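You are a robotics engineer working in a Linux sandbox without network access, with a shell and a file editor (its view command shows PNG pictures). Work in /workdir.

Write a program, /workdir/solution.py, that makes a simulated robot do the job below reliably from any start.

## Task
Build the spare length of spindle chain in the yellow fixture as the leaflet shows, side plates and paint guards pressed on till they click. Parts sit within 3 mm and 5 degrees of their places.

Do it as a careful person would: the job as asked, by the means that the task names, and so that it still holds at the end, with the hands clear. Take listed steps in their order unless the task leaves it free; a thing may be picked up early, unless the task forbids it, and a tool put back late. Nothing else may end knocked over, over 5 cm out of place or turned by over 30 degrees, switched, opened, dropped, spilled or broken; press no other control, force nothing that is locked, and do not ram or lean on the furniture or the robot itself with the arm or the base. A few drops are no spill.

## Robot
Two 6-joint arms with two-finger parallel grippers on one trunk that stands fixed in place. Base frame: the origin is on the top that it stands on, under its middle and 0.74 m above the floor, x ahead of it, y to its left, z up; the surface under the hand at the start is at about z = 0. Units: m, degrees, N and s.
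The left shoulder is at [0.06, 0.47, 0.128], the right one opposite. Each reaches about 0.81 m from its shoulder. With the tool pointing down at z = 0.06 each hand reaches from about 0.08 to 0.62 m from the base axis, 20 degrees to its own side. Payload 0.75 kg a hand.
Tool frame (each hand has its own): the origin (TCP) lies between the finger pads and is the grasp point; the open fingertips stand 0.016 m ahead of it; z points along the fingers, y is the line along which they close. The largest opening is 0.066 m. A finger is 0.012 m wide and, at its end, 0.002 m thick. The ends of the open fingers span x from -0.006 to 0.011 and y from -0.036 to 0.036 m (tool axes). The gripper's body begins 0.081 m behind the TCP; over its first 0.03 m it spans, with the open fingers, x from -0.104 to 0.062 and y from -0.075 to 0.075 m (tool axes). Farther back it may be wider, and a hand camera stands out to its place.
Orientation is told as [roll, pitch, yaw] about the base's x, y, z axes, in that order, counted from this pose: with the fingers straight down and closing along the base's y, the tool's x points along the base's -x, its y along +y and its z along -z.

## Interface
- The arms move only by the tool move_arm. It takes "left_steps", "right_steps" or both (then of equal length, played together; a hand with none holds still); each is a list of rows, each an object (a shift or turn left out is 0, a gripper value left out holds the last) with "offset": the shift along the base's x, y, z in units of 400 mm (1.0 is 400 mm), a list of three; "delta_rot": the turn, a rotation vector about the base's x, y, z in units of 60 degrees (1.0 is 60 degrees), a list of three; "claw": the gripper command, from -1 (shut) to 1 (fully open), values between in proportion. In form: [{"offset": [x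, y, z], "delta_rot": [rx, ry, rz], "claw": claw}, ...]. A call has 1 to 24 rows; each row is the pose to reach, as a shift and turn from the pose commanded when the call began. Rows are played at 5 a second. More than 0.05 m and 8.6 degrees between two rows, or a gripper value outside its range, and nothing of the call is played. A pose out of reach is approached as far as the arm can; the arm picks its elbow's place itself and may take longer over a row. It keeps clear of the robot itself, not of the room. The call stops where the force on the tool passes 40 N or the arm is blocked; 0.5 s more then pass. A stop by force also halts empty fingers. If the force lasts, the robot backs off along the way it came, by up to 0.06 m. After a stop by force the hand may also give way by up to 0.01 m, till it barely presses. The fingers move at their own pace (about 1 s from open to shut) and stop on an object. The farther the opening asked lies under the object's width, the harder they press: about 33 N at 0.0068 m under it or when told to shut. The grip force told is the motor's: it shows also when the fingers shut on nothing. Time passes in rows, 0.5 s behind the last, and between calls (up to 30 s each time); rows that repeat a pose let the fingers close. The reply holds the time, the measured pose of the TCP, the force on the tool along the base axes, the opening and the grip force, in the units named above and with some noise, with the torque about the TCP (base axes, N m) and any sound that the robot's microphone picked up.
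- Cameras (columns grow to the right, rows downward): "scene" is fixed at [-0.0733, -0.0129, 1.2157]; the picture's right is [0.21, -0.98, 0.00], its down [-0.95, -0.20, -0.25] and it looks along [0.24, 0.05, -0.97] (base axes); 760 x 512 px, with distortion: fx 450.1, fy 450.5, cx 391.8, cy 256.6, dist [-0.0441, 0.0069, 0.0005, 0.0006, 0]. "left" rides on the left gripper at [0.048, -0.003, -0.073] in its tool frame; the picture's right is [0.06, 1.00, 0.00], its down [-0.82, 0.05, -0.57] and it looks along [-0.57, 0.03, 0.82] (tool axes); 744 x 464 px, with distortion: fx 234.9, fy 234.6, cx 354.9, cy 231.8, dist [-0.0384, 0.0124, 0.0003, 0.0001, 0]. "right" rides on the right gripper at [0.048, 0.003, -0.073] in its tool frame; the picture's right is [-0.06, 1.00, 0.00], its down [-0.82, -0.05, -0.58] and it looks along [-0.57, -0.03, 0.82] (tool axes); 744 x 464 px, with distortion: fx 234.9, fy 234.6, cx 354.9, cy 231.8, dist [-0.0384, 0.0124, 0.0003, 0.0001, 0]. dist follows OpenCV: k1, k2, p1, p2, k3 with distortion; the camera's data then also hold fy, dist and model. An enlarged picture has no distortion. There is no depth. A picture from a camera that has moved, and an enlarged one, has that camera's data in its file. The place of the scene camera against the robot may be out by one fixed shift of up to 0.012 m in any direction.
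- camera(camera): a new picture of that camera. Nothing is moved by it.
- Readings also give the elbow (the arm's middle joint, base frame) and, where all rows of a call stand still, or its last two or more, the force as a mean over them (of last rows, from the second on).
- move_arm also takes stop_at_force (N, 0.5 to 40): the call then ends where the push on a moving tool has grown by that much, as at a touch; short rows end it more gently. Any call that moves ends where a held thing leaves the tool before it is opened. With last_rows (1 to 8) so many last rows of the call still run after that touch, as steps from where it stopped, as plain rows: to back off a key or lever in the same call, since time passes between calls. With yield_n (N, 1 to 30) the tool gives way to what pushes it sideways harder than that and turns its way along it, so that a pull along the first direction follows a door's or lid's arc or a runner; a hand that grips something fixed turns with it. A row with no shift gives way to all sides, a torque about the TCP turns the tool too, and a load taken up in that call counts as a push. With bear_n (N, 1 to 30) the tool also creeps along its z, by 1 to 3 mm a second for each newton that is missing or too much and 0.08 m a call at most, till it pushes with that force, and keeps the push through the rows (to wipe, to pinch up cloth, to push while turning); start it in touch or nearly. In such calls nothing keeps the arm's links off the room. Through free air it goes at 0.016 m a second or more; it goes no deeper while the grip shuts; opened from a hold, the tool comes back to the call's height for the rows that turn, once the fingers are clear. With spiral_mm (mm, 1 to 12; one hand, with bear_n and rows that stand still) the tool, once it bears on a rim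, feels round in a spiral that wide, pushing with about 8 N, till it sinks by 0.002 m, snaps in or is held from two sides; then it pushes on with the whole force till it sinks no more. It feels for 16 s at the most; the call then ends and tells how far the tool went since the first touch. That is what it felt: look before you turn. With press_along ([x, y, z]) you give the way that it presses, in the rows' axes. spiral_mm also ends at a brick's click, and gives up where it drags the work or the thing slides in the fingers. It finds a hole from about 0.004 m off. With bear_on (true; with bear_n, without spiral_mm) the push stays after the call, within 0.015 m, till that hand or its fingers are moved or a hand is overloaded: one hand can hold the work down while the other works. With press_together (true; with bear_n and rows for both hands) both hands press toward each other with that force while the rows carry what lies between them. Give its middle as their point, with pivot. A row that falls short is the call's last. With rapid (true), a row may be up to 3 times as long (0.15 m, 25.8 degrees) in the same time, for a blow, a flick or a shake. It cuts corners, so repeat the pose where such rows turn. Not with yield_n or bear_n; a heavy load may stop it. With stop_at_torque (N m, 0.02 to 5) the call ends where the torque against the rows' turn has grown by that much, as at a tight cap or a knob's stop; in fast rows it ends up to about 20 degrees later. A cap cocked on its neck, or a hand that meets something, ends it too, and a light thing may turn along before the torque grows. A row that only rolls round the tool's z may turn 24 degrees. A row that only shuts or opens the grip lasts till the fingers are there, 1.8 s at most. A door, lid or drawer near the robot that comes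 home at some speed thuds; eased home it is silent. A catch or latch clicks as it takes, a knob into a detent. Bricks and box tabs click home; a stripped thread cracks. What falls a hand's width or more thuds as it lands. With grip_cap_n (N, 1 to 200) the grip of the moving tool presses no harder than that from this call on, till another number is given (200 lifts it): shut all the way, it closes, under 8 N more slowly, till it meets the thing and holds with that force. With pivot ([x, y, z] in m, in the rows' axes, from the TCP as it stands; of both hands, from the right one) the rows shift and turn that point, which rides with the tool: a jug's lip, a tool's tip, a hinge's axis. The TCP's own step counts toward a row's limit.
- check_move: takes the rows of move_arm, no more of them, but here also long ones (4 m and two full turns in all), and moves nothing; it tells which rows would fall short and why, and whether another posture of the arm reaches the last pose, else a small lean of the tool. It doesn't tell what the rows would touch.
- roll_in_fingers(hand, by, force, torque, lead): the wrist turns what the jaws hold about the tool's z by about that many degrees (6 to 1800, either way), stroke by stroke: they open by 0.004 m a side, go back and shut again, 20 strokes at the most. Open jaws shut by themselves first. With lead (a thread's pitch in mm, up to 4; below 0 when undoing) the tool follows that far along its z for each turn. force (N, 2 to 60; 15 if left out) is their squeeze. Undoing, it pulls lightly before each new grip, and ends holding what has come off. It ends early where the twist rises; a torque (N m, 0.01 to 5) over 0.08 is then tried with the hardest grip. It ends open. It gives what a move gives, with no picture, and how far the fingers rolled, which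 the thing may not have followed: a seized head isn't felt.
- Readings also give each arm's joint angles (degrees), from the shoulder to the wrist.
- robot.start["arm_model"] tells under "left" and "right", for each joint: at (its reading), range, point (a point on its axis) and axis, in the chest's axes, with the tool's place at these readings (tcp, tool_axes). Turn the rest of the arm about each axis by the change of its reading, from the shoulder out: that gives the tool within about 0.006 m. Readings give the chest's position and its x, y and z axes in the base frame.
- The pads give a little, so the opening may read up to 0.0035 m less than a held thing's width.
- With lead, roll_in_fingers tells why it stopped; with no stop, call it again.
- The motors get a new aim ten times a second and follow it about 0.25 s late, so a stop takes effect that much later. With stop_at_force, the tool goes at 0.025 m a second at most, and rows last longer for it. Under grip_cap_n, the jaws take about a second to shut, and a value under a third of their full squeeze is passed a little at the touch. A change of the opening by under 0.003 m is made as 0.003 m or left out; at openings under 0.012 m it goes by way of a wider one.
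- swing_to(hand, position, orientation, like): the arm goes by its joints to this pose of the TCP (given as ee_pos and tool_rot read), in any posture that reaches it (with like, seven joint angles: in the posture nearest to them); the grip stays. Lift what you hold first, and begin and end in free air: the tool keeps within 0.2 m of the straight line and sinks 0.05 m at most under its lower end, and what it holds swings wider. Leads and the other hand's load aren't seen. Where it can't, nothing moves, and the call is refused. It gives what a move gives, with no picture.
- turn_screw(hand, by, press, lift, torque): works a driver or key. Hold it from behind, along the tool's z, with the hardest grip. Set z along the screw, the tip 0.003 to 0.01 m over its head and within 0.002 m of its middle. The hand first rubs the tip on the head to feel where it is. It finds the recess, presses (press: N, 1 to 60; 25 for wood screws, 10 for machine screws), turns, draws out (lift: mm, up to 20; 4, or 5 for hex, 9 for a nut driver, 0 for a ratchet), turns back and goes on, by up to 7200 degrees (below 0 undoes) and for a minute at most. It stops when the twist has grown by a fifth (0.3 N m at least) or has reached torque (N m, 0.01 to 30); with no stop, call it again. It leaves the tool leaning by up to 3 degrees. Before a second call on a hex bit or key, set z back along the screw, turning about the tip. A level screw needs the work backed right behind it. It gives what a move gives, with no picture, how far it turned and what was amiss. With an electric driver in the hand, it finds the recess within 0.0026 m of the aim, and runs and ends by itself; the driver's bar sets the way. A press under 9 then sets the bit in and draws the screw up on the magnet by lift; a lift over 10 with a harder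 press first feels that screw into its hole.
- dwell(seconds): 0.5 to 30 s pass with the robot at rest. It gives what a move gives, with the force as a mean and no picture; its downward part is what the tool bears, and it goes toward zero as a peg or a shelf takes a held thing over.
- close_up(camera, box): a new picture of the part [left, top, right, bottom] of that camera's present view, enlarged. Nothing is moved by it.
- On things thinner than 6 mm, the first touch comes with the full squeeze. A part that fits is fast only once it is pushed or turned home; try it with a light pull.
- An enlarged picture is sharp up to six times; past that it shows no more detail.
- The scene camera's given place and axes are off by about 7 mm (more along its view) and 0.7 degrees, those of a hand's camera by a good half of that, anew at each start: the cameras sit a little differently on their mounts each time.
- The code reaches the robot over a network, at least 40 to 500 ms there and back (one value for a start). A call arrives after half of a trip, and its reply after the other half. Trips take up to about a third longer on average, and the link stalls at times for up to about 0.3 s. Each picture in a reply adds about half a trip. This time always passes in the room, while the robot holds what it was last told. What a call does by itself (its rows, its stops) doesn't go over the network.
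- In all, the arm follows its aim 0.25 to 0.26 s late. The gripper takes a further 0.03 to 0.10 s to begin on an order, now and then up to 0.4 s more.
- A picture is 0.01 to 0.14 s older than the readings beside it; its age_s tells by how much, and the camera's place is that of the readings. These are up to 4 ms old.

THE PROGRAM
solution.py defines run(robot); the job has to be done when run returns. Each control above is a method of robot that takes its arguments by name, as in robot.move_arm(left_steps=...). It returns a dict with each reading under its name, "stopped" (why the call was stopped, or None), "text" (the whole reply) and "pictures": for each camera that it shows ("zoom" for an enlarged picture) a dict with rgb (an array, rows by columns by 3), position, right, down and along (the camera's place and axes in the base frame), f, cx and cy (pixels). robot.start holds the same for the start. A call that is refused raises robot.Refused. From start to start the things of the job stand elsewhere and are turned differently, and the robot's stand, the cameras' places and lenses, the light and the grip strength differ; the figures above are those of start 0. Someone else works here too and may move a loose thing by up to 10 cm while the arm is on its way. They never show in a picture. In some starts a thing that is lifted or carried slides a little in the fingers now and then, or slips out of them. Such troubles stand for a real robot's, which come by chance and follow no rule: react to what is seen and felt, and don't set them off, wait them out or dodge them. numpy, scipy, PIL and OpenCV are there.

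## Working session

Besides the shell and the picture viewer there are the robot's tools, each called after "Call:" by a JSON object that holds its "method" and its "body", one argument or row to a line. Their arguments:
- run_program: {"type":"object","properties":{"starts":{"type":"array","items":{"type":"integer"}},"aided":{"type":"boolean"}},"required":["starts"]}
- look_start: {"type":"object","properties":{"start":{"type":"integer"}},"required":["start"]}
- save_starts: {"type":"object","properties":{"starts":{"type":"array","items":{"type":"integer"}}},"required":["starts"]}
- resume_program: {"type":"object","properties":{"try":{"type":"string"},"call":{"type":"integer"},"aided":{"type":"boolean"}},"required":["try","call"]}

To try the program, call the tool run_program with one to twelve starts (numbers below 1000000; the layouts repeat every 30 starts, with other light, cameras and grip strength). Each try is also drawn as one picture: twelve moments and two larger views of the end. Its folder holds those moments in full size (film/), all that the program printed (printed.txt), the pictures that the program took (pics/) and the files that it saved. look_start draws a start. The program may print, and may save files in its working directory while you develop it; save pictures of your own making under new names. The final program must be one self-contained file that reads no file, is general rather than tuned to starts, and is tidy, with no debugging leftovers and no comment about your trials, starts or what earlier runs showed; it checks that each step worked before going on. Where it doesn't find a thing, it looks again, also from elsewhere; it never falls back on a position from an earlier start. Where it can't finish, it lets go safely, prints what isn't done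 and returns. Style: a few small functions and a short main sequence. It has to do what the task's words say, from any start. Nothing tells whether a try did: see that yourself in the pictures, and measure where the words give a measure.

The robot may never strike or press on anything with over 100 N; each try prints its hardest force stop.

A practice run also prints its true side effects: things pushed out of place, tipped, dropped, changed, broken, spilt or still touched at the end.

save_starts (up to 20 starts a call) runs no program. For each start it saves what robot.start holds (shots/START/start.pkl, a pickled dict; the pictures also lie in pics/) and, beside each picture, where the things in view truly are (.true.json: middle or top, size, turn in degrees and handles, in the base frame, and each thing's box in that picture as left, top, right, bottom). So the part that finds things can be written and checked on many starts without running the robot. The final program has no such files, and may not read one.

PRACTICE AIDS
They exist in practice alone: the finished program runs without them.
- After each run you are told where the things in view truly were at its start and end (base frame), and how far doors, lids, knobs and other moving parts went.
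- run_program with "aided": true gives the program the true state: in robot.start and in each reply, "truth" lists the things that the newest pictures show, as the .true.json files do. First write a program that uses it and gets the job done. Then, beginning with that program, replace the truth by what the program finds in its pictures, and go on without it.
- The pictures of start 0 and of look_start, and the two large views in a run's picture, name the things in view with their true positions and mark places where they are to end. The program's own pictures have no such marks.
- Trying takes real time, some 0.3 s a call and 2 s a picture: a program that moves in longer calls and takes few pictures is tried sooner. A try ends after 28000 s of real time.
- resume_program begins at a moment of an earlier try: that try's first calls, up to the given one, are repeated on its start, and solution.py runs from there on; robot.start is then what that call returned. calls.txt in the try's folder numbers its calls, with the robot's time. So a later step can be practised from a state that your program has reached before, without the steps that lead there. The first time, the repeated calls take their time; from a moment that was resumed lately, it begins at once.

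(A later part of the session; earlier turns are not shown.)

```bash
cd /workdir && wc -l src/*.py solution.py && ls runs | tail -30
```

```text
   119 src/a_geo.py
    51 src/b_kin.py
   131 src/b_parts.py
    10 src/build.py
   221 src/c_see.py
   159 src/d_hand.py
   116 src/e_plan.py
   121 src/f_cell.py
   150 src/g_find.py
   159 src/h_take.py
   181 src/i_set.py
    98 src/j_main.py
  1585 solution.py
  3101 total
011_start13
012_start12
012_start13
013_start102
013_start12
013_start16
013_start42
013_start72
014_start102
014_start12
014_start16
014_start42
014_start72
015_start12
016_start1
016_start12
016_start2
016_start9
017_start0
017_start1
017_start11
017_start12
017_start14
017_start17
017_start19
017_start3
017_start4
017_start5
017_start8
017_start9
```

```bash
cd /workdir && cat src/a_geo.py src/b_kin.py src/b_parts.py src/c_see.py
```

```text
"""Builds the spare length of spindle chain in the yellow fixture.

Parts are found by laying models of them on the hand cameras' pictures. The same pictures
show how far each arm's readings are out. Every part is looked at before it is taken,
measured in the fingers before it is set in, and checked when it sits."""
from collections import namedtuple
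from copy import copy
from functools import cached_property
from itertools import product

import cv2
import numpy as np
from scipy.ndimage import gaussian_filter1d
from scipy.spatial import ConvexHull
from scipy.spatial.transform import Rotation
from scipy.special import expit

MM, DEG = 0.001, np.pi / 180
X, Y, Z = np.eye(3)
inv, norm = np.linalg.inv, np.linalg.norm


class Trouble(Exception):
    """A step did not work out."""


# ---------------------------------------------------------------- poses and shapes

def pose(place=(0, 0, 0), turn=(0, 0, 0)):
    """4x4 poses from places and rotation vectors, one or many."""
    R = Rotation.from_rotvec(np.reshape(turn, (-1, 3))).as_matrix().reshape(np.shape(turn) + (3,))
    T = np.zeros(np.broadcast_shapes(R.shape[:-2], np.shape(place)[:-1]) + (4, 4))
    T[..., :3, :3], T[..., :3, 3], T[..., 3, 3] = R, place, 1
    return T


def twist(T):
    """Places and rotation vectors of poses, six numbers each."""
    turn = Rotation.from_matrix(T[..., :3, :3].reshape(-1, 3, 3)).as_rotvec()
    return np.concatenate([T[..., :3, 3], turn.reshape(T.shape[:-2] + (3,))], -1)


def apply(T, points):
    return np.asarray(points) @ T[:3, :3].T + T[:3, 3]


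def raised(T, height):
    return pose(np.multiply.outer(height, Z)) @ T


def unit(v):
    return v / (norm(v, axis=-1, keepdims=True) + 1e-12)


def spins(count, whole=360):
    return pose(turn=np.outer(np.arange(count) * whole / count * DEG, Z))


# How a surface differs from its surroundings in log red, green and blue.
DARK, LIGHT, YELLOW, GREY, CHROME = (-.3, -1.8, 1.2), (1.5, -.8, .2), (.6, .4, -1), (0.1, -0.1, 0.1), (0, 0, 0)


class Solid:
    """A convex piece of a thing, given by points in mm; without a tone it only hides what is behind it."""

    def __init__(self, points, tone=None):
        self.points = np.asarray(points, float) * MM
        hull = ConvexHull(self.points)
        self.tone, self.faces = tone, hull.equations
        self.planes = np.unique(hull.equations.round(7), axis=0)
        face, corner = np.nonzero(hull.neighbors > np.arange(len(hull.simplices))[:, None])
        self.sides = np.c_[face, hull.neighbors[face, corner]]
        self.ends = self.points[np.c_[hull.simplices[face, (corner + 1) % 3], hull.simplices[face, (corner + 2) % 3]]]
        self.middle = self.points.mean(0)
        self.radius = norm(self.points - self.middle, axis=1).max()

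    def at(self, T):
        return Solid(apply(T, self.points) / MM, self.tone)

    def edges(self, eye):
        """End points of the edges that form the outline as seen from the eye."""
        return self.ends[(self.faces @ np.r_[eye, 1] > 0)[self.sides].sum(1) == 1]

    def met(self, points, eye, margin=0.0):
        """Where the rays from the eye enter the solid, as shares of the way to the points; infinite if they pass it."""
        share = np.full(len(points), np.inf)
        near = unit(points - eye) @ (self.middle - eye) > np.sqrt(max(0, norm(self.middle - eye) ** 2 - (self.radius + margin) ** 2))
        if near.any():
            rise = (points[near] - eye) @ self.planes[:, :3].T
            t = (margin - self.planes @ np.r_[eye, 1]) / np.where(rise == 0, 1e-12, rise)
            enter, leave = np.where(rise < 0, t, 0).max(1), np.where(rise >= 0, t, np.inf).min(1)
            share[near] = np.where(enter <= leave, enter, np.inf)
        return share


def rings(profile, at=(0, 0)):
    """Points of a turned piece, from (radius, height) pairs."""
    return [(at[0] + r * np.cos(a), at[1] + r * np.sin(a), z) for r, z in profile for a in np.arange(24) * 15 * DEG]


def lathe(profile, tone, at=(0, 0)):
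    return Solid(rings(profile, at), tone)


def disc(radius, height, tone, at=(0, 0)):
    return lathe([(radius, height + 0.04), (radius, height + 0.08)], tone, at)


def block(xs, ys, zs, tone, round_by=0.0):
    corners = np.array([(x, y, z) for x in xs for y in ys for z in zs], float)
    out = np.sign(corners - corners.mean(0))
    ways = unit(np.array([(i, j, k) for i in (0, 1) for j in (0, 1) for k in (0, 1)][1:], float))
    return Solid(np.concatenate([corners + round_by * out * (way - 1) for way in ways]), tone)


def link_plate(low, high, tone):
    def half(s):
        return rings([(8, low), (8, high)], (s * 17.5, 0)) + [(s * 5, y, z) for y in (-5.5, 5.5) for z in (low, high)]
    return [Solid(half(-1), tone), Solid(half(1), tone), block((-5, 5), (-5.5, 5.5), (low, high), tone)]
from a_geo import *
# ---------------------------------------------------------------- the arm's build

UPPER, FORE, HAND, CRANK = 0.3059, 0.3, 0.2, 11.31 * DEG
OFFSETS = [(0, 0, 0), (0, 0, 0), (0.06, 0, 0.3), (0.2, 0, 0), (0.1, 0, 0), (0, 0, 0)]
AXES = np.array([Z, Y, Y, X, Y, X])
FLANGE = pose(HAND * X, 90 * DEG * Y)
DOWN = pose(turn=180 * DEG * Y)
MASSES = [(1, (0.02, 0, 0.2), 0.8), (2, (0.1, 0, 0), 0.32), (3, (0.05, 0, 0), 0.41), (4, (0.045, 0, 0.01), 0.12), (5, (0.11, 0, 0.015), 0.6)]
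# How far each joint sags per newton metre, and how far friction holds it back, unloaded and per newton metre.
SAG = np.array([0, 0.175, 0.16, 0.55, 0.17, 0]) * DEG
FRICTION, GEARING = np.array([(0.26, 0.3, 0.44, 0.11, 0.15, 0.32), (0, 0.06, 0, 0, 0, 0)]) * DEG
# The torque with which each joint pulls toward its aim, per radian.
STIFFNESS = np.array([43, 265, 227, 10.4, 37.1, 10.4])


def chain(shoulder, q):
    """Poses of the six links and of the tool, for one set of joint angles or many."""
    links = [pose(shoulder)]
    for j in range(6):
        links.append(links[-1] @ pose(OFFSETS[j], q[..., j, None] * AXES[j]))
    return links[1:] + [links[-1] @ FLANGE]


def joints_for(shoulder, T):
    """Joint angles for tool poses, with the elbow up and the wrist bent down; an all but straight arm where out of reach."""
    x, y, h = np.moveaxis(T[..., :3, 3] - HAND * T[..., :3, 2] - shoulder, -1, 0)
    waist, far = np.arctan2(y, x), np.sqrt(x * x + y * y + h * h).clip(0.05, UPPER + FORE - 1 * MM)
    lift = np.arctan2(np.hypot(x, y), h) - np.arccos((UPPER ** 2 + far ** 2 - FORE ** 2) / (2 * UPPER * far)) - CRANK
    bend = np.pi / 2 + CRANK - np.arccos((UPPER ** 2 + FORE ** 2 - far ** 2) / (2 * UPPER * FORE))
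    W = pose(turn=-(lift + bend)[..., None] * Y) @ pose(turn=-waist[..., None] * Z) @ T @ inv(FLANGE)
    return np.stack([waist, lift, bend, np.arctan2(W[..., 1, 0], -W[..., 2, 0]), np.arccos(W[..., 0, 0].clip(-1, 1)),
                     np.arctan2(W[..., 0, 1], W[..., 0, 2])], -1)


def loads(q):
    """The torque of the arm's own weight on each joint."""
    links, torque = chain(np.zeros(3), q), np.zeros(q.shape)
    for k, middle, mass in MASSES:
        for j in range(1, k + 1):
            lever = (links[k] @ [*middle, 1] - links[j][..., 3])[..., :3]
            torque[..., j] += (np.cross(lever, -9.81 * mass * Z) * (links[j][..., :3, :3] @ AXES[j])).sum(-1)
    return torque


def bend(q, push):
    """How far past q the joints must aim for the fingertips to push down with this force."""
    links = chain(np.zeros(3), q)
    tips = links[-1] @ [0, 0, 16 * MM, 1]
    torque = [(np.cross((tips - link[..., 3])[..., :3], -Z) * (link[..., :3, :3] @ axis)).sum(-1) for link, axis in zip(links, AXES)]
    return np.stack(torque, -1) * np.reshape(push, (-1, 1)) / STIFFNESS
from b_kin import *
# ---------------------------------------------------------------- the things of the job


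def finger_solids(gap):
    """The fingers as the hand's camera sees them, in the tool's frame."""
    tip = [(x, y, 16) for x in (-3, 7) for y in (0, 1.6)]
    waist = [(-13.7, 2.9, -15), (12.8, 2.9, -15), (-13.7, 12, -15), (12.8, 16, -15)]
    root = [(-25, 4, -70), (-25, 24, -70), (18, 4, -70), (28, 5, -48), (28, 23, -48), (20, 24, -70)]
    return [Solid([(x, s * (gap / 2 / MM + y), z) for x, y, z in points], tone)
            for points, tone in ((tip + waist, DARK), (waist + root, None)) for s in (-1, 1)]


class Hold:
    """A way to hold a part.

    The fingers close on the contact point, which lies depth behind their tips, along the part's y turned
    by closing. tilt turns the tool about that line; a positive one brings the camera down. For a flat
    part the tips sink farther, till they touch what it lies on."""

    def __init__(self, contact, closing, width, depth, tilt, cost, sink=0):
        self.contact, self.width, self.cost, self.sink = np.multiply(contact, MM), width * MM, cost, sink * MM
        self.opening = self.width + 9 * MM
        self.tool = pose(self.contact, np.multiply(closing, DEG)) @ pose(turn=-tilt * DEG * Y) @ DOWN @ pose((-2 * MM, 0, (depth - 16) * MM))


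def grips(contact, closing, width, depth, tilts, cost=0.0, sink=0):
    """Holds with these tilts, of which the first is liked best."""
    return [Hold(contact, closing, width, depth, tilt, cost + ((tilt - tilts[0]) / 30) ** 2, sink) for tilt in tilts]


def presses(contact, closings, tilts):
    """Poses in which the lowest edge of the shut fingertips meets the contact point."""
    return np.array([Hold(contact, closing * Z, 0, 0, tilt, 0).tool @ pose(-4 * MM * np.sign(tilt) * X) for closing in closings for tilt in tilts])


class Kind:
    """A sort of thing.

    boxes stand for it in collision checks: middle, half sizes and rounding in mm. rests are the poses in
    which it can lie on the table, and turns the moves that leave it looking the same. holds serve to set
    it in, spare holds only to move it, and presses are poses of the shut fingers that click it home.
    rise is how far above a hold the fingers are clear of it."""

    def __init__(self, name, tone, solids, boxes, rests=(np.eye(4),), turns=spins(2), holds=(), spare=(), presses=None):
        self.name, self.tone, self.solids, self.boxes = name, tone, solids, np.array(boxes) * MM
        self.rests, self.turns, self.holds, self.spare, self.presses = rests, turns, list(holds), list(spare), presses
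        self.shades = {DARK: (1, 0, 0), YELLOW: (0, 0, 1)}.get(tone, (0, 1, name in ('tray', 'leaflet')))
        self.points = np.concatenate([solid.points for solid in solids])
        self.middle = (self.points.min(0) + self.points.max(0)) / 2
        self.rise = 0.08 if self.points[:, 2].max() > 0.1 else 0.045


def lying(height, lean=0.0):
    """The rest of a part on its side, its foot's middle at the height and its top lower by the lean."""
    return pose(height * MM * Z, (90 + lean) * DEG * X)


def pin(u, top):
    return lathe([(3.5, 3.1), (3.5, top - 2.5), (2.25, top)], CHROME, (u, 0))


ENDS = (-17.5, 17.5)
PLATE_BOX = (0, 0, 1.5, 24, 6.5, 0, 1.5)
TILTS = (0, 10, -10, 20, -20, 30, -30, 40, -40, 50, -50, 60, -60)
SPINDLE_TILTS, STEEP_TILTS = (20, 10, 0, 30), np.array([50, 60, 40, 70, 80, 90])

PIN_LINK = Kind(
    'pin link', DARK, link_plate(0, 3, DARK) + [pin(u, 46) for u in ENDS],
    [PLATE_BOX] + [(u, 0, 23, 0, 0, 19.5, 3.5) for u in ENDS], (np.eye(4), lying(8, 6)),
    holds=grips((0, 0, 16), 90 * Z, 42, 5, TILTS),
    spare=[hold for a in (0, 45, -45) for hold in grips((17.5, 0, 30), a * Z, 7, 6, TILTS, 1)])
ROLLER_LINK = Kind(
    'roller link', DARK, link_plate(0, 3, DARK) + link_plate(15, 18, DARK)
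    + [lathe([(7.9, 3), (7.9, 15)], DARK, (u, 0)) for u in ENDS] + [disc(4.7, 18, CHROME, (u, 0)) for u in ENDS],
    [(0, 0, 9, 22, 4.5, 5.5, 3.5)], (np.eye(4), lying(8)),
    holds=grips((0, 0, 16.5), 0 * Z, 11, 8, TILTS[:5]) + grips((0, 0, 12), 90 * Z, 51, 6, TILTS, 0.3),
    spare=[hold for a in (0, 22, -22) for hold in grips((17.5, 0, 12), a * Z, 16, 6, TILTS, 1)])
SIDE_PLATE = Kind(
    'side plate', YELLOW, link_plate(0, 3, YELLOW) + [disc(3.8, 3, GREY, (u, 0)) for u in ENDS], [PLATE_BOX],
    holds=grips((0, 0, 1.5), 0 * Z, 11, 7, TILTS[:9]) + grips((0, 0, 1.5), 90 * Z, 51, 4, TILTS[:9], 1.5)
    + grips((0, 0, 1.5), 0 * Z, 11, -1, TILTS[:5], 2, 5) + grips((0, 0, 1.5), 90 * Z, 51, -1, TILTS[:5], 2.5, 5),
    spare=grips((0, 0, 1.5), 0 * Z, 11, -1, TILTS[5:9], 3, 5) + [Hold((17.5, 0, 1.5), a * Z, 16, -1, 0, 3, 5) for a in (0, 22, -22)],
    presses=presses((0, 0, 3), range(0, 180, 15), TILTS[:5]))
BLACK_SPINDLE = Kind(
    'black spindle', DARK, [lathe(profile, DARK) for profile in ([(7, 0), (7, 22)], [(5.5, 22), (5.5, 117)], [(4, 117), (4, 131.3), (3, 133)])],
    [(0, 0, 11, 0, 0, 5, 7), (0, 0, 66, 0, 0, 62, 5.5)], (lying(7, 0.9), np.eye(4)), spins(24),
    holds=grips((0, 0, 92), 0 * Z, 11, 8, SPINDLE_TILTS) + grips((0, 0, 107), 0 * Z, 11, 8, SPINDLE_TILTS, 0.7)
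    + grips((0, 0, 72), 0 * Z, 11, 8, (40,), 2),
    spare=[hold for side in (1, -1) for hold in grips((0, 0, 72), 0 * Z, 11, 3, side * STEEP_TILTS, 1, 3)])
SILVER_SPINDLE = Kind(
    'silver spindle', CHROME,
    [lathe([(r, a), (r, b)], CHROME) for r, a, b in ((7, 0, 22), (5.5, 22, 33), (9.5, 33, 53), (5.5, 53, 125), (3.5, 125, 157))],
    [(0, 0, 11, 0, 0, 5, 7), (0, 0, 43, 0, 0, 3, 9.7), (0, 0, 78, 0, 0, 75, 5.5)], (lying(12.3, 3.1), np.eye(4)), spins(24),
    holds=grips((0, 0, 100), 0 * Z, 11, 8, SPINDLE_TILTS) + grips((0, 0, 115), 0 * Z, 11, 8, SPINDLE_TILTS, 0.7)
    + grips((0, 0, 72), 0 * Z, 11, 8, (40,), 2),
    spare=[hold for side in (1, -1) for hold in grips((0, 0, 72), 0 * Z, 11, 3, side * STEEP_TILTS, 1, 3)])
GUARD = Kind(
    'paint guard', LIGHT, [lathe([(9.3, 0), (10, 0.7), (10, 22), (7, 25)], LIGHT), lathe([(7, 25), (6, 41), (5, 42)], LIGHT)],
    [(0, 0, 11, 0, 0, 3, 10.3), (0, 0, 32, 0, 0, 4, 7)], (lying(10), np.eye(4)), spins(24),
    holds=grips((0, 0, 14), 0 * Z, 20, 7, (50, 45, 55, 40, 60, 30, 70)) + grips((0, 0, 14), 0 * Z, 20, 7, (-45, -40, -50, -35), 1),
    spare=[hold for z, width, cost in ((13, 20, 0), (4, 20, 0.6), (33, 13, 0.9)) for side in (90, -90)
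           for hold in grips((0, 0, z), 0 * Z, width, 5, np.add(TILTS, side), cost)]
    + [Hold((x, 0, 21), side * X, 42, 3, 0, 1 + abs(x) / 4) for x in (0, 4, -4) for side in (90, -90)],
    presses=presses((0, 0, 42), [0], TILTS[:7]))
SPINDLES = (BLACK_SPINDLE, SILVER_SPINDLE)

# A step of the leaflet, in mm: the places along the fixture, the height of the part's foot there, how far
# it slides down, how closely it must be aimed, and how high it may stay when let go.
Step = namedtuple('Step', 'kind places height entry aim proud')
BLACK_PLACES = (-17.5, 17.5, -87.5, 87.5)
LEAFLET_STEPS = [Step(PIN_LINK, (0, -70, 70), 12, 6, 0.45, 2.3), Step(ROLLER_LINK, (-35, 35, -105, 105), 15, 43, 0.7, 4),
                    Step(SIDE_PLATE, (0, -70, 70), 33, 25, 0.7, 5), Step(SILVER_SPINDLE, (-52.5, 52.5), 36, 22, 0.8, 5),
                    Step(BLACK_SPINDLE, BLACK_PLACES, 36, 22, 0.8, 5), Step(GUARD, BLACK_PLACES, 154, 15, 1.0, 6)]
NEEDED = {step.kind: len(step.places) for step in LEAFLET_STEPS}

FIXTURE = Kind(
    'fixture', YELLOW, [block((-149.3, 149.3), (-29.9, 29.9), (0, 12), YELLOW, 2)]
    + [block((-132.5, 132.5), (s * 8.4, s * 12.9), (10, 18), YELLOW, 1.2) for s in (-1, 1)]
    + [block((s * a, s * b), (-8.25, 8.25), (14.95, 15), GREY) for s in (-1, 1) for a, b in ((25.8, 44.2), (95.8, 132.5))]
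    + [disc(4.55, 14, GREY, (u, v)) for u in (-139.4, 139.4) for v in (-20.9, 20.9)] + [pin(u, 36.2) for u in (-122.5, 122.5)],
    [(0, 0, 6, 148, 28.5, 4.5, 1.5), (0, 0, 15, 131, 12, 1.5, 1.5)] + [(u, 0, 25, 0, 0, 8, 3.5) for u in (-122.5, 122.5)])
RACK_PEGS, TRAY_ROWS = np.arange(-125, 126, 50), (-46, 0, 46)
RACK = Kind('rack', LIGHT, [block((-149, 149), (-24.6, 24.6), (0, 10), LIGHT, 1.5)],
            [(0, 0, 5, 148, 24, 4, 1)] + [(u, 0, 20, 0, 0, 10, 3.5) for u in RACK_PEGS])
TRAY = Kind('tray', LIGHT, [block((-34, 34), (-62, 62), (0, 10), LIGHT, 1.5)]
            + [lathe([(6, 10), (6, 20)], None, (u, v)) for u in ENDS for v in TRAY_ROWS],
            [(0, 0, 5, 33, 61, 4, 1)] + [(u, v, 15, 0, 0, 4, 6) for u in ENDS for v in TRAY_ROWS])
LEAFLET = Kind('leaflet', LIGHT, [Solid([(x + d, y, z) for x, z in ((0, 3), (149, 260)) for y in (-210, 210) for d in (0, 2)], LIGHT)],
               [(50 + 0.577 * z, 0, z / 2 + 8, 50, 212, z / 2 + 8, 1) for z in range(0, 250, 20)], turns=spins(1))
STANDS = (RACK, TRAY, LEAFLET)
from b_parts import *
# ---------------------------------------------------------------- seeing

CELL = 2 * MM
TABLE = np.stack(np.meshgrid(np.arange(-0.06, 0.72, CELL), np.arange(-0.38, 0.6, CELL), [0.0], indexing='ij'), -1)[:, :, 0]


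class View:
    """A picture from a hand's camera."""

    def __init__(self, picture, hand, close=False):
        self.hand, self.fingers, self.close = hand, finger_solids(hand.gap), close
        self.joints = joints_for(hand.shoulder, camera_pose(picture) @ inv(hand.told_mount))
        self.f = np.array([picture['f'], picture.get('fy', picture['f'])])
        self.centre = np.array([picture['cx'], picture['cy']])
        self.dist = np.asarray(picture.get('dist', np.zeros(5)), float)
        self.size = np.array(picture['rgb'].shape[1::-1])
        self.colour = cv2.GaussianBlur(picture['rgb'].astype(np.float32), (0, 0), 0.7) + 12

    def camera(self):
        return self.hand.camera(self.joints)

    def tone(self, solid):
        """A solid's tone; close to the hand, which shades them, light things may look like anything."""
        return CHROME if solid.tone is None or self.close and solid.tone is LIGHT else solid.tone

    def project(self, points):
        """Pixels of points given in the camera's frame."""
        xy = points[..., :2] / np.maximum(points[..., 2:], 1e-3)
        r2 = np.minimum((xy ** 2).sum(-1, keepdims=True), 4)
        k1, k2, p1, p2, _ = self.dist
        skew = 2 * xy * (xy @ [p2, p1])[..., None] + r2 * [p2, p1]
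        return (xy * (1 + k1 * r2 + k2 * r2 ** 2) + skew) * self.f + self.centre

    def shows(self, points):
        """Which points of the camera's frame lie in the picture and clear of the fingers."""
        pixels, mount = self.project(points), self.hand.mount()
        seen = ((pixels >= 2) & (pixels < self.size - 3)).all(-1) & (points[:, 2] > 0.02)
        for solid in self.fingers:
            seen[seen] = solid.met(apply(mount, points[seen]), mount[:3, 3], 0.7 * MM) > 1
        return seen

    @cached_property
    def likeness(self):
        """Maps of how dark, white and yellow the picture is against the table's colour."""
        spots = apply(inv(self.camera()), TABLE[::5, ::5].reshape(-1, 3))
        d = np.log(self.colour / np.median(sample(self.colour, self.project(spots[self.shows(spots)])[None])[0], axis=0))
        yellow = expit((d @ np.float32(YELLOW) - 0.5) / 0.1)
        dark = expit(np.maximum((d[..., 2] - d[..., 1] - 0.1) / 0.015, (-d.mean(2) - 0.8) / 0.1)) * (1 - yellow)
        white = expit((d[..., 0] - d[..., 1] - 0.05) / 0.012) * (1 - dark - yellow)
        return np.dstack([dark, white, yellow])


def sample(image, pixels):
    return cv2.remap(image, pixels.astype(np.float32), None, cv2.INTER_LINEAR, borderMode=cv2.BORDER_REPLICATE)


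def camera_pose(picture):
    axes = np.c_[picture['right'], picture['down'], picture['along']]
    return pose(picture['position'], Rotation.from_matrix(axes).as_rotvec())


def outline(view, solids, T, cover=(), spacing=6):
    """Visible edge points of solids at T in the camera's frame: points, pixels, normals and tones.

    Edges between like colours are left out. cover lists what else may hide the solids, as pairs of
    solids and their pose in the camera's frame."""
    eye, found = inv(T)[:3, 3], []
    for solid in solids:
        if solid.tone is not None:
            ends = solid.edges(eye)
            lengths = norm(np.diff(view.project(apply(T, ends)), axis=1)[:, 0], axis=1).clip(1e-6, 1500)
            total = np.r_[0, np.cumsum(lengths)]
            s = np.arange(spacing / 2, total[-1], spacing)
            k = np.searchsorted(total, s) - 1
            way = ends[k, 1] - ends[k, 0]
            points = ends[k, 0] + way * ((s - total[k]) / lengths[k])[:, None]
            out = np.cross(way, points - eye)
            out *= np.sign(((points - solid.middle) * out).sum(1))[:, None]
            found.append(np.c_[points, unit(way), unit(out), np.tile(view.tone(solid), (len(k), 1))])
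    E = np.concatenate(found)
    E = E[view.shows(apply(T, E[:, :3]))]
    beside, nearest, behind = apply(T, E[:, :3] + 0.1 * MM * E[:, 6:9]), np.full(len(E), np.inf), np.zeros((len(E), 3))
    for others, place in [(solids, T), *cover]:
        points, origin = apply(inv(place), beside), inv(place)[:3, 3]
        for solid in others:
            share = solid.met(points, origin)
            behind[share < nearest], nearest = view.tone(solid), np.minimum(share, nearest)
    seen = (nearest > 0.997) & ((E[:, 9:] != behind).any(1) | (nearest > 1.02) & ~behind.any(1))
    E, behind = E[seen], behind[seen]
    pixels, ahead, beyond = (view.project(apply(T, E[:, :3] + d * 1e-4)) for d in (0, E[:, 3:6], E[:, 6:9]))
    normals = unit(ahead - pixels) @ [[0, 1], [-1, 0]]
    normals *= np.sign((normals * (beyond - pixels)).sum(1))[:, None]
    return E[:, :3], pixels, normals, (E[:, 9:] - behind) * E[:, 9:].any(1)[:, None]


def edge_strength(view, pixels, normals, tones, reach):
    """How much each place along the normals looks like the expected edge, from 0 to 1."""
    s = np.arange(-reach, reach + 1)
    line = pixels[:, None] + s[:, None] * normals[:, None]
    across = (normals @ [[0, 1], [-1, 0]])[:, None]
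    colour = sum(sample(view.colour, line + k * across) for k in (-2, 0, 2))
    step = -2.5 * gaussian_filter1d(colour, 1.0, axis=1, order=1) / gaussian_filter1d(colour, 12.0, axis=1, truncate=2)
    contrast = np.where(tones.any(1)[:, None], (step * tones[:, None]).sum(2), 0.6 * norm(step, axis=2))
    contrast = np.maximum(contrast - 0.01, 0)
    around = np.maximum(cv2.dilate(contrast, np.ones((1, 7), np.uint8)), 1e-6)
    return s, (contrast / around) ** 4 * around / (around + 0.08)


def fit(views, solids, T, spread, reach, cover=(), frame=np.eye(4)):
    """Moves solids from the pose T till their edges lie on those in the pictures.

    spread is the expected error of T along and about the axes of frame, a pose on the solids.
    reach holds the distances within which edges are sought, pass by pass. Returns the pose,
    the share of edge points that were met and the weight of the evidence (6 x 6)."""
    def moved(x):
        return T @ frame @ pose(x[..., :3], x[..., 3:]) @ inv(frame)

    x, prior, eyes = np.zeros(6), np.diag(1 / np.square(spread)), [inv(view.camera()) for view in views]
    for distance in reach:
        lines = []
        for view, eye in zip(views, eyes):
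            points, pixels, normals, tones = outline(view, solids, eye @ moved(x), [(s, eye @ at) for s, at in cover])
            if len(points) > 5:
                nudged = view.project(np.array([apply(eye @ M, points) for M in moved(x + 1e-6 * np.eye(6))]))
                scale = view.f[0] / np.median(apply(eye @ moved(x), points)[:, 2])
                lines.append((((nudged - pixels) * normals).sum(2).T * 1e6,
                              *edge_strength(view, pixels, normals, tones, max(4, int(distance * scale)))))
        if not lines:
            return T, 0.0, 0 * prior
        dx = np.zeros(6)
        for shrink in np.repeat(0.6 * 0.7 ** np.arange(5), 3):
            A, b, met = prior.copy(), -prior @ x, []
            for J, s, strength in lines:
                width = max(1.0, shrink * s[-1])
                w = strength * np.exp(-0.5 * ((s - (J @ dx)[:, None]) / width) ** 2)
                mass = w.sum(1)
                trust = mass / (mass + 0.3) / (6 * width ** 2)
                A += J.T @ (J * trust[:, None])
                b += J.T @ (trust * (w @ s) / (mass + 1e-9))
                met.append(w.max(1))
            dx = np.linalg.solve(A, b)
        x = x + dx
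    return moved(x), np.concatenate(met).mean(), A - prior


def best_fit(views, solids, guesses, spread, reach, cover=(), frame=np.eye(4)):
    """The best of the fits from several guesses; the first one wins a near tie."""
    fits = [fit(views, solids, T, spread, reach, cover, frame) for T in guesses]
    return fits[np.argmax([score + 0.04 * (k == 0) for k, (_, score, _) in enumerate(fits)])]


def nearby(T, distance):
    """A pose, and the same shifted to six sides."""
    return [T] + [pose(distance * turn[:3, 0]) @ T for turn in spins(6)]


def top_view(views, height):
    """The likeness maps of all views laid on a level plane; where none sees it, they are undecided."""
    layers = []
    for view in views:
        camera = view.camera()
        points = apply(inv(camera), TABLE + height * Z)
        seen = norm(points, axis=2) < 1.9 * camera[2, 3]
        seen[seen] = view.shows(points[seen])
        layers.append(np.where(seen[..., None], sample(view.likeness, view.project(points)), np.float32(2)))
    layers = np.sort(layers, axis=0)
    count = (layers < 2).sum(0, keepdims=True)
    middle = sum(np.take_along_axis(layers, k, 0)[0] for k in (np.maximum(count - 1, 0) // 2, count // 2)) / 2
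    return np.where(count[0], middle, np.float32(0.3))


def template(kind, T):
    """The footprint of a thing at T as two filters: its inside, and a ring around it."""
    half = int(norm(apply(T, kind.points)[:, :2], axis=1).max() / CELL) + 6
    inside = np.zeros((2 * half + 1,) * 2, np.uint8)
    for solid in kind.solids:
        if solid.tone is kind.tone:
            corners = np.round((apply(T, solid.points)[:, 1::-1] / CELL + half) * 16).astype(np.int32)
            cv2.fillConvexPoly(inside, cv2.convexHull(corners), 1, shift=4)
    away = cv2.distanceTransform(1 - inside, cv2.DIST_L2, 3)
    ring = (away > 1) & (away < 5)
    if kind is LEAFLET:
        ahead = (np.moveaxis(np.indices(inside.shape), 0, -1) - half) @ T[:2, 0] * CELL
        inside, ring = inside * (ahead < 0.02), ring & (ahead < 0.02)
    return [(mask / mask.sum()).astype(np.float32) for mask in (inside, ring)]


def matches(top, kind, rest, allowed, count):
    """The poses whose footprints match the top view best, within the allowed cells."""
    like = top @ np.float32(kind.shades)
    rest = pose(-(apply(rest, kind.middle) * (1, 1, 0) * (kind is not LEAFLET))) @ rest
    size = norm(kind.points, axis=1).max()
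    turns = spins(int(np.clip(size / 1.2 / MM, 24, 120))) @ rest
    around = 1 - (like + top.sum(2)) / 2
    scores = np.array([cv2.filter2D(like, -1, inside) + cv2.filter2D(around, -1, ring) - 1
                       for inside, ring in (template(kind, T) for T in turns)])
    best, found = scores.max(0) * allowed, []
    while len(found) < count and best.max() > 0.25:
        at = np.unravel_index(best.argmax(), best.shape)
        found.append(pose(TABLE[at]) @ turns[scores[:, at[0], at[1]].argmax()])
        best[norm(TABLE - TABLE[at], axis=2) < 0.028] = 0
    return found


def agreement(views, kind, T, cover=()):
    """How well the pictures show the thing's colour inside its outline and not outside, up to 1."""
    steps = []
    for view in views:
        eye = inv(view.camera())
        _, pixels, normals, tones = outline(view, kind.solids, eye @ T, [(s, eye @ at) for s, at in cover], 3)
        own = tones @ kind.tone > 0.5
        if own.any():
            inner, outer = sample(view.likeness, pixels[own] + np.array([-2, 2])[:, None, None] * normals[own]) @ kind.shades
            steps.append(inner - outer)
    return np.concatenate(steps).mean() if steps else 0.0


def level_frame(kind, T):
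    """The frame on a thing at T that has its middle and the base's axes."""
    return inv(T) @ pose(apply(T, kind.middle))
```

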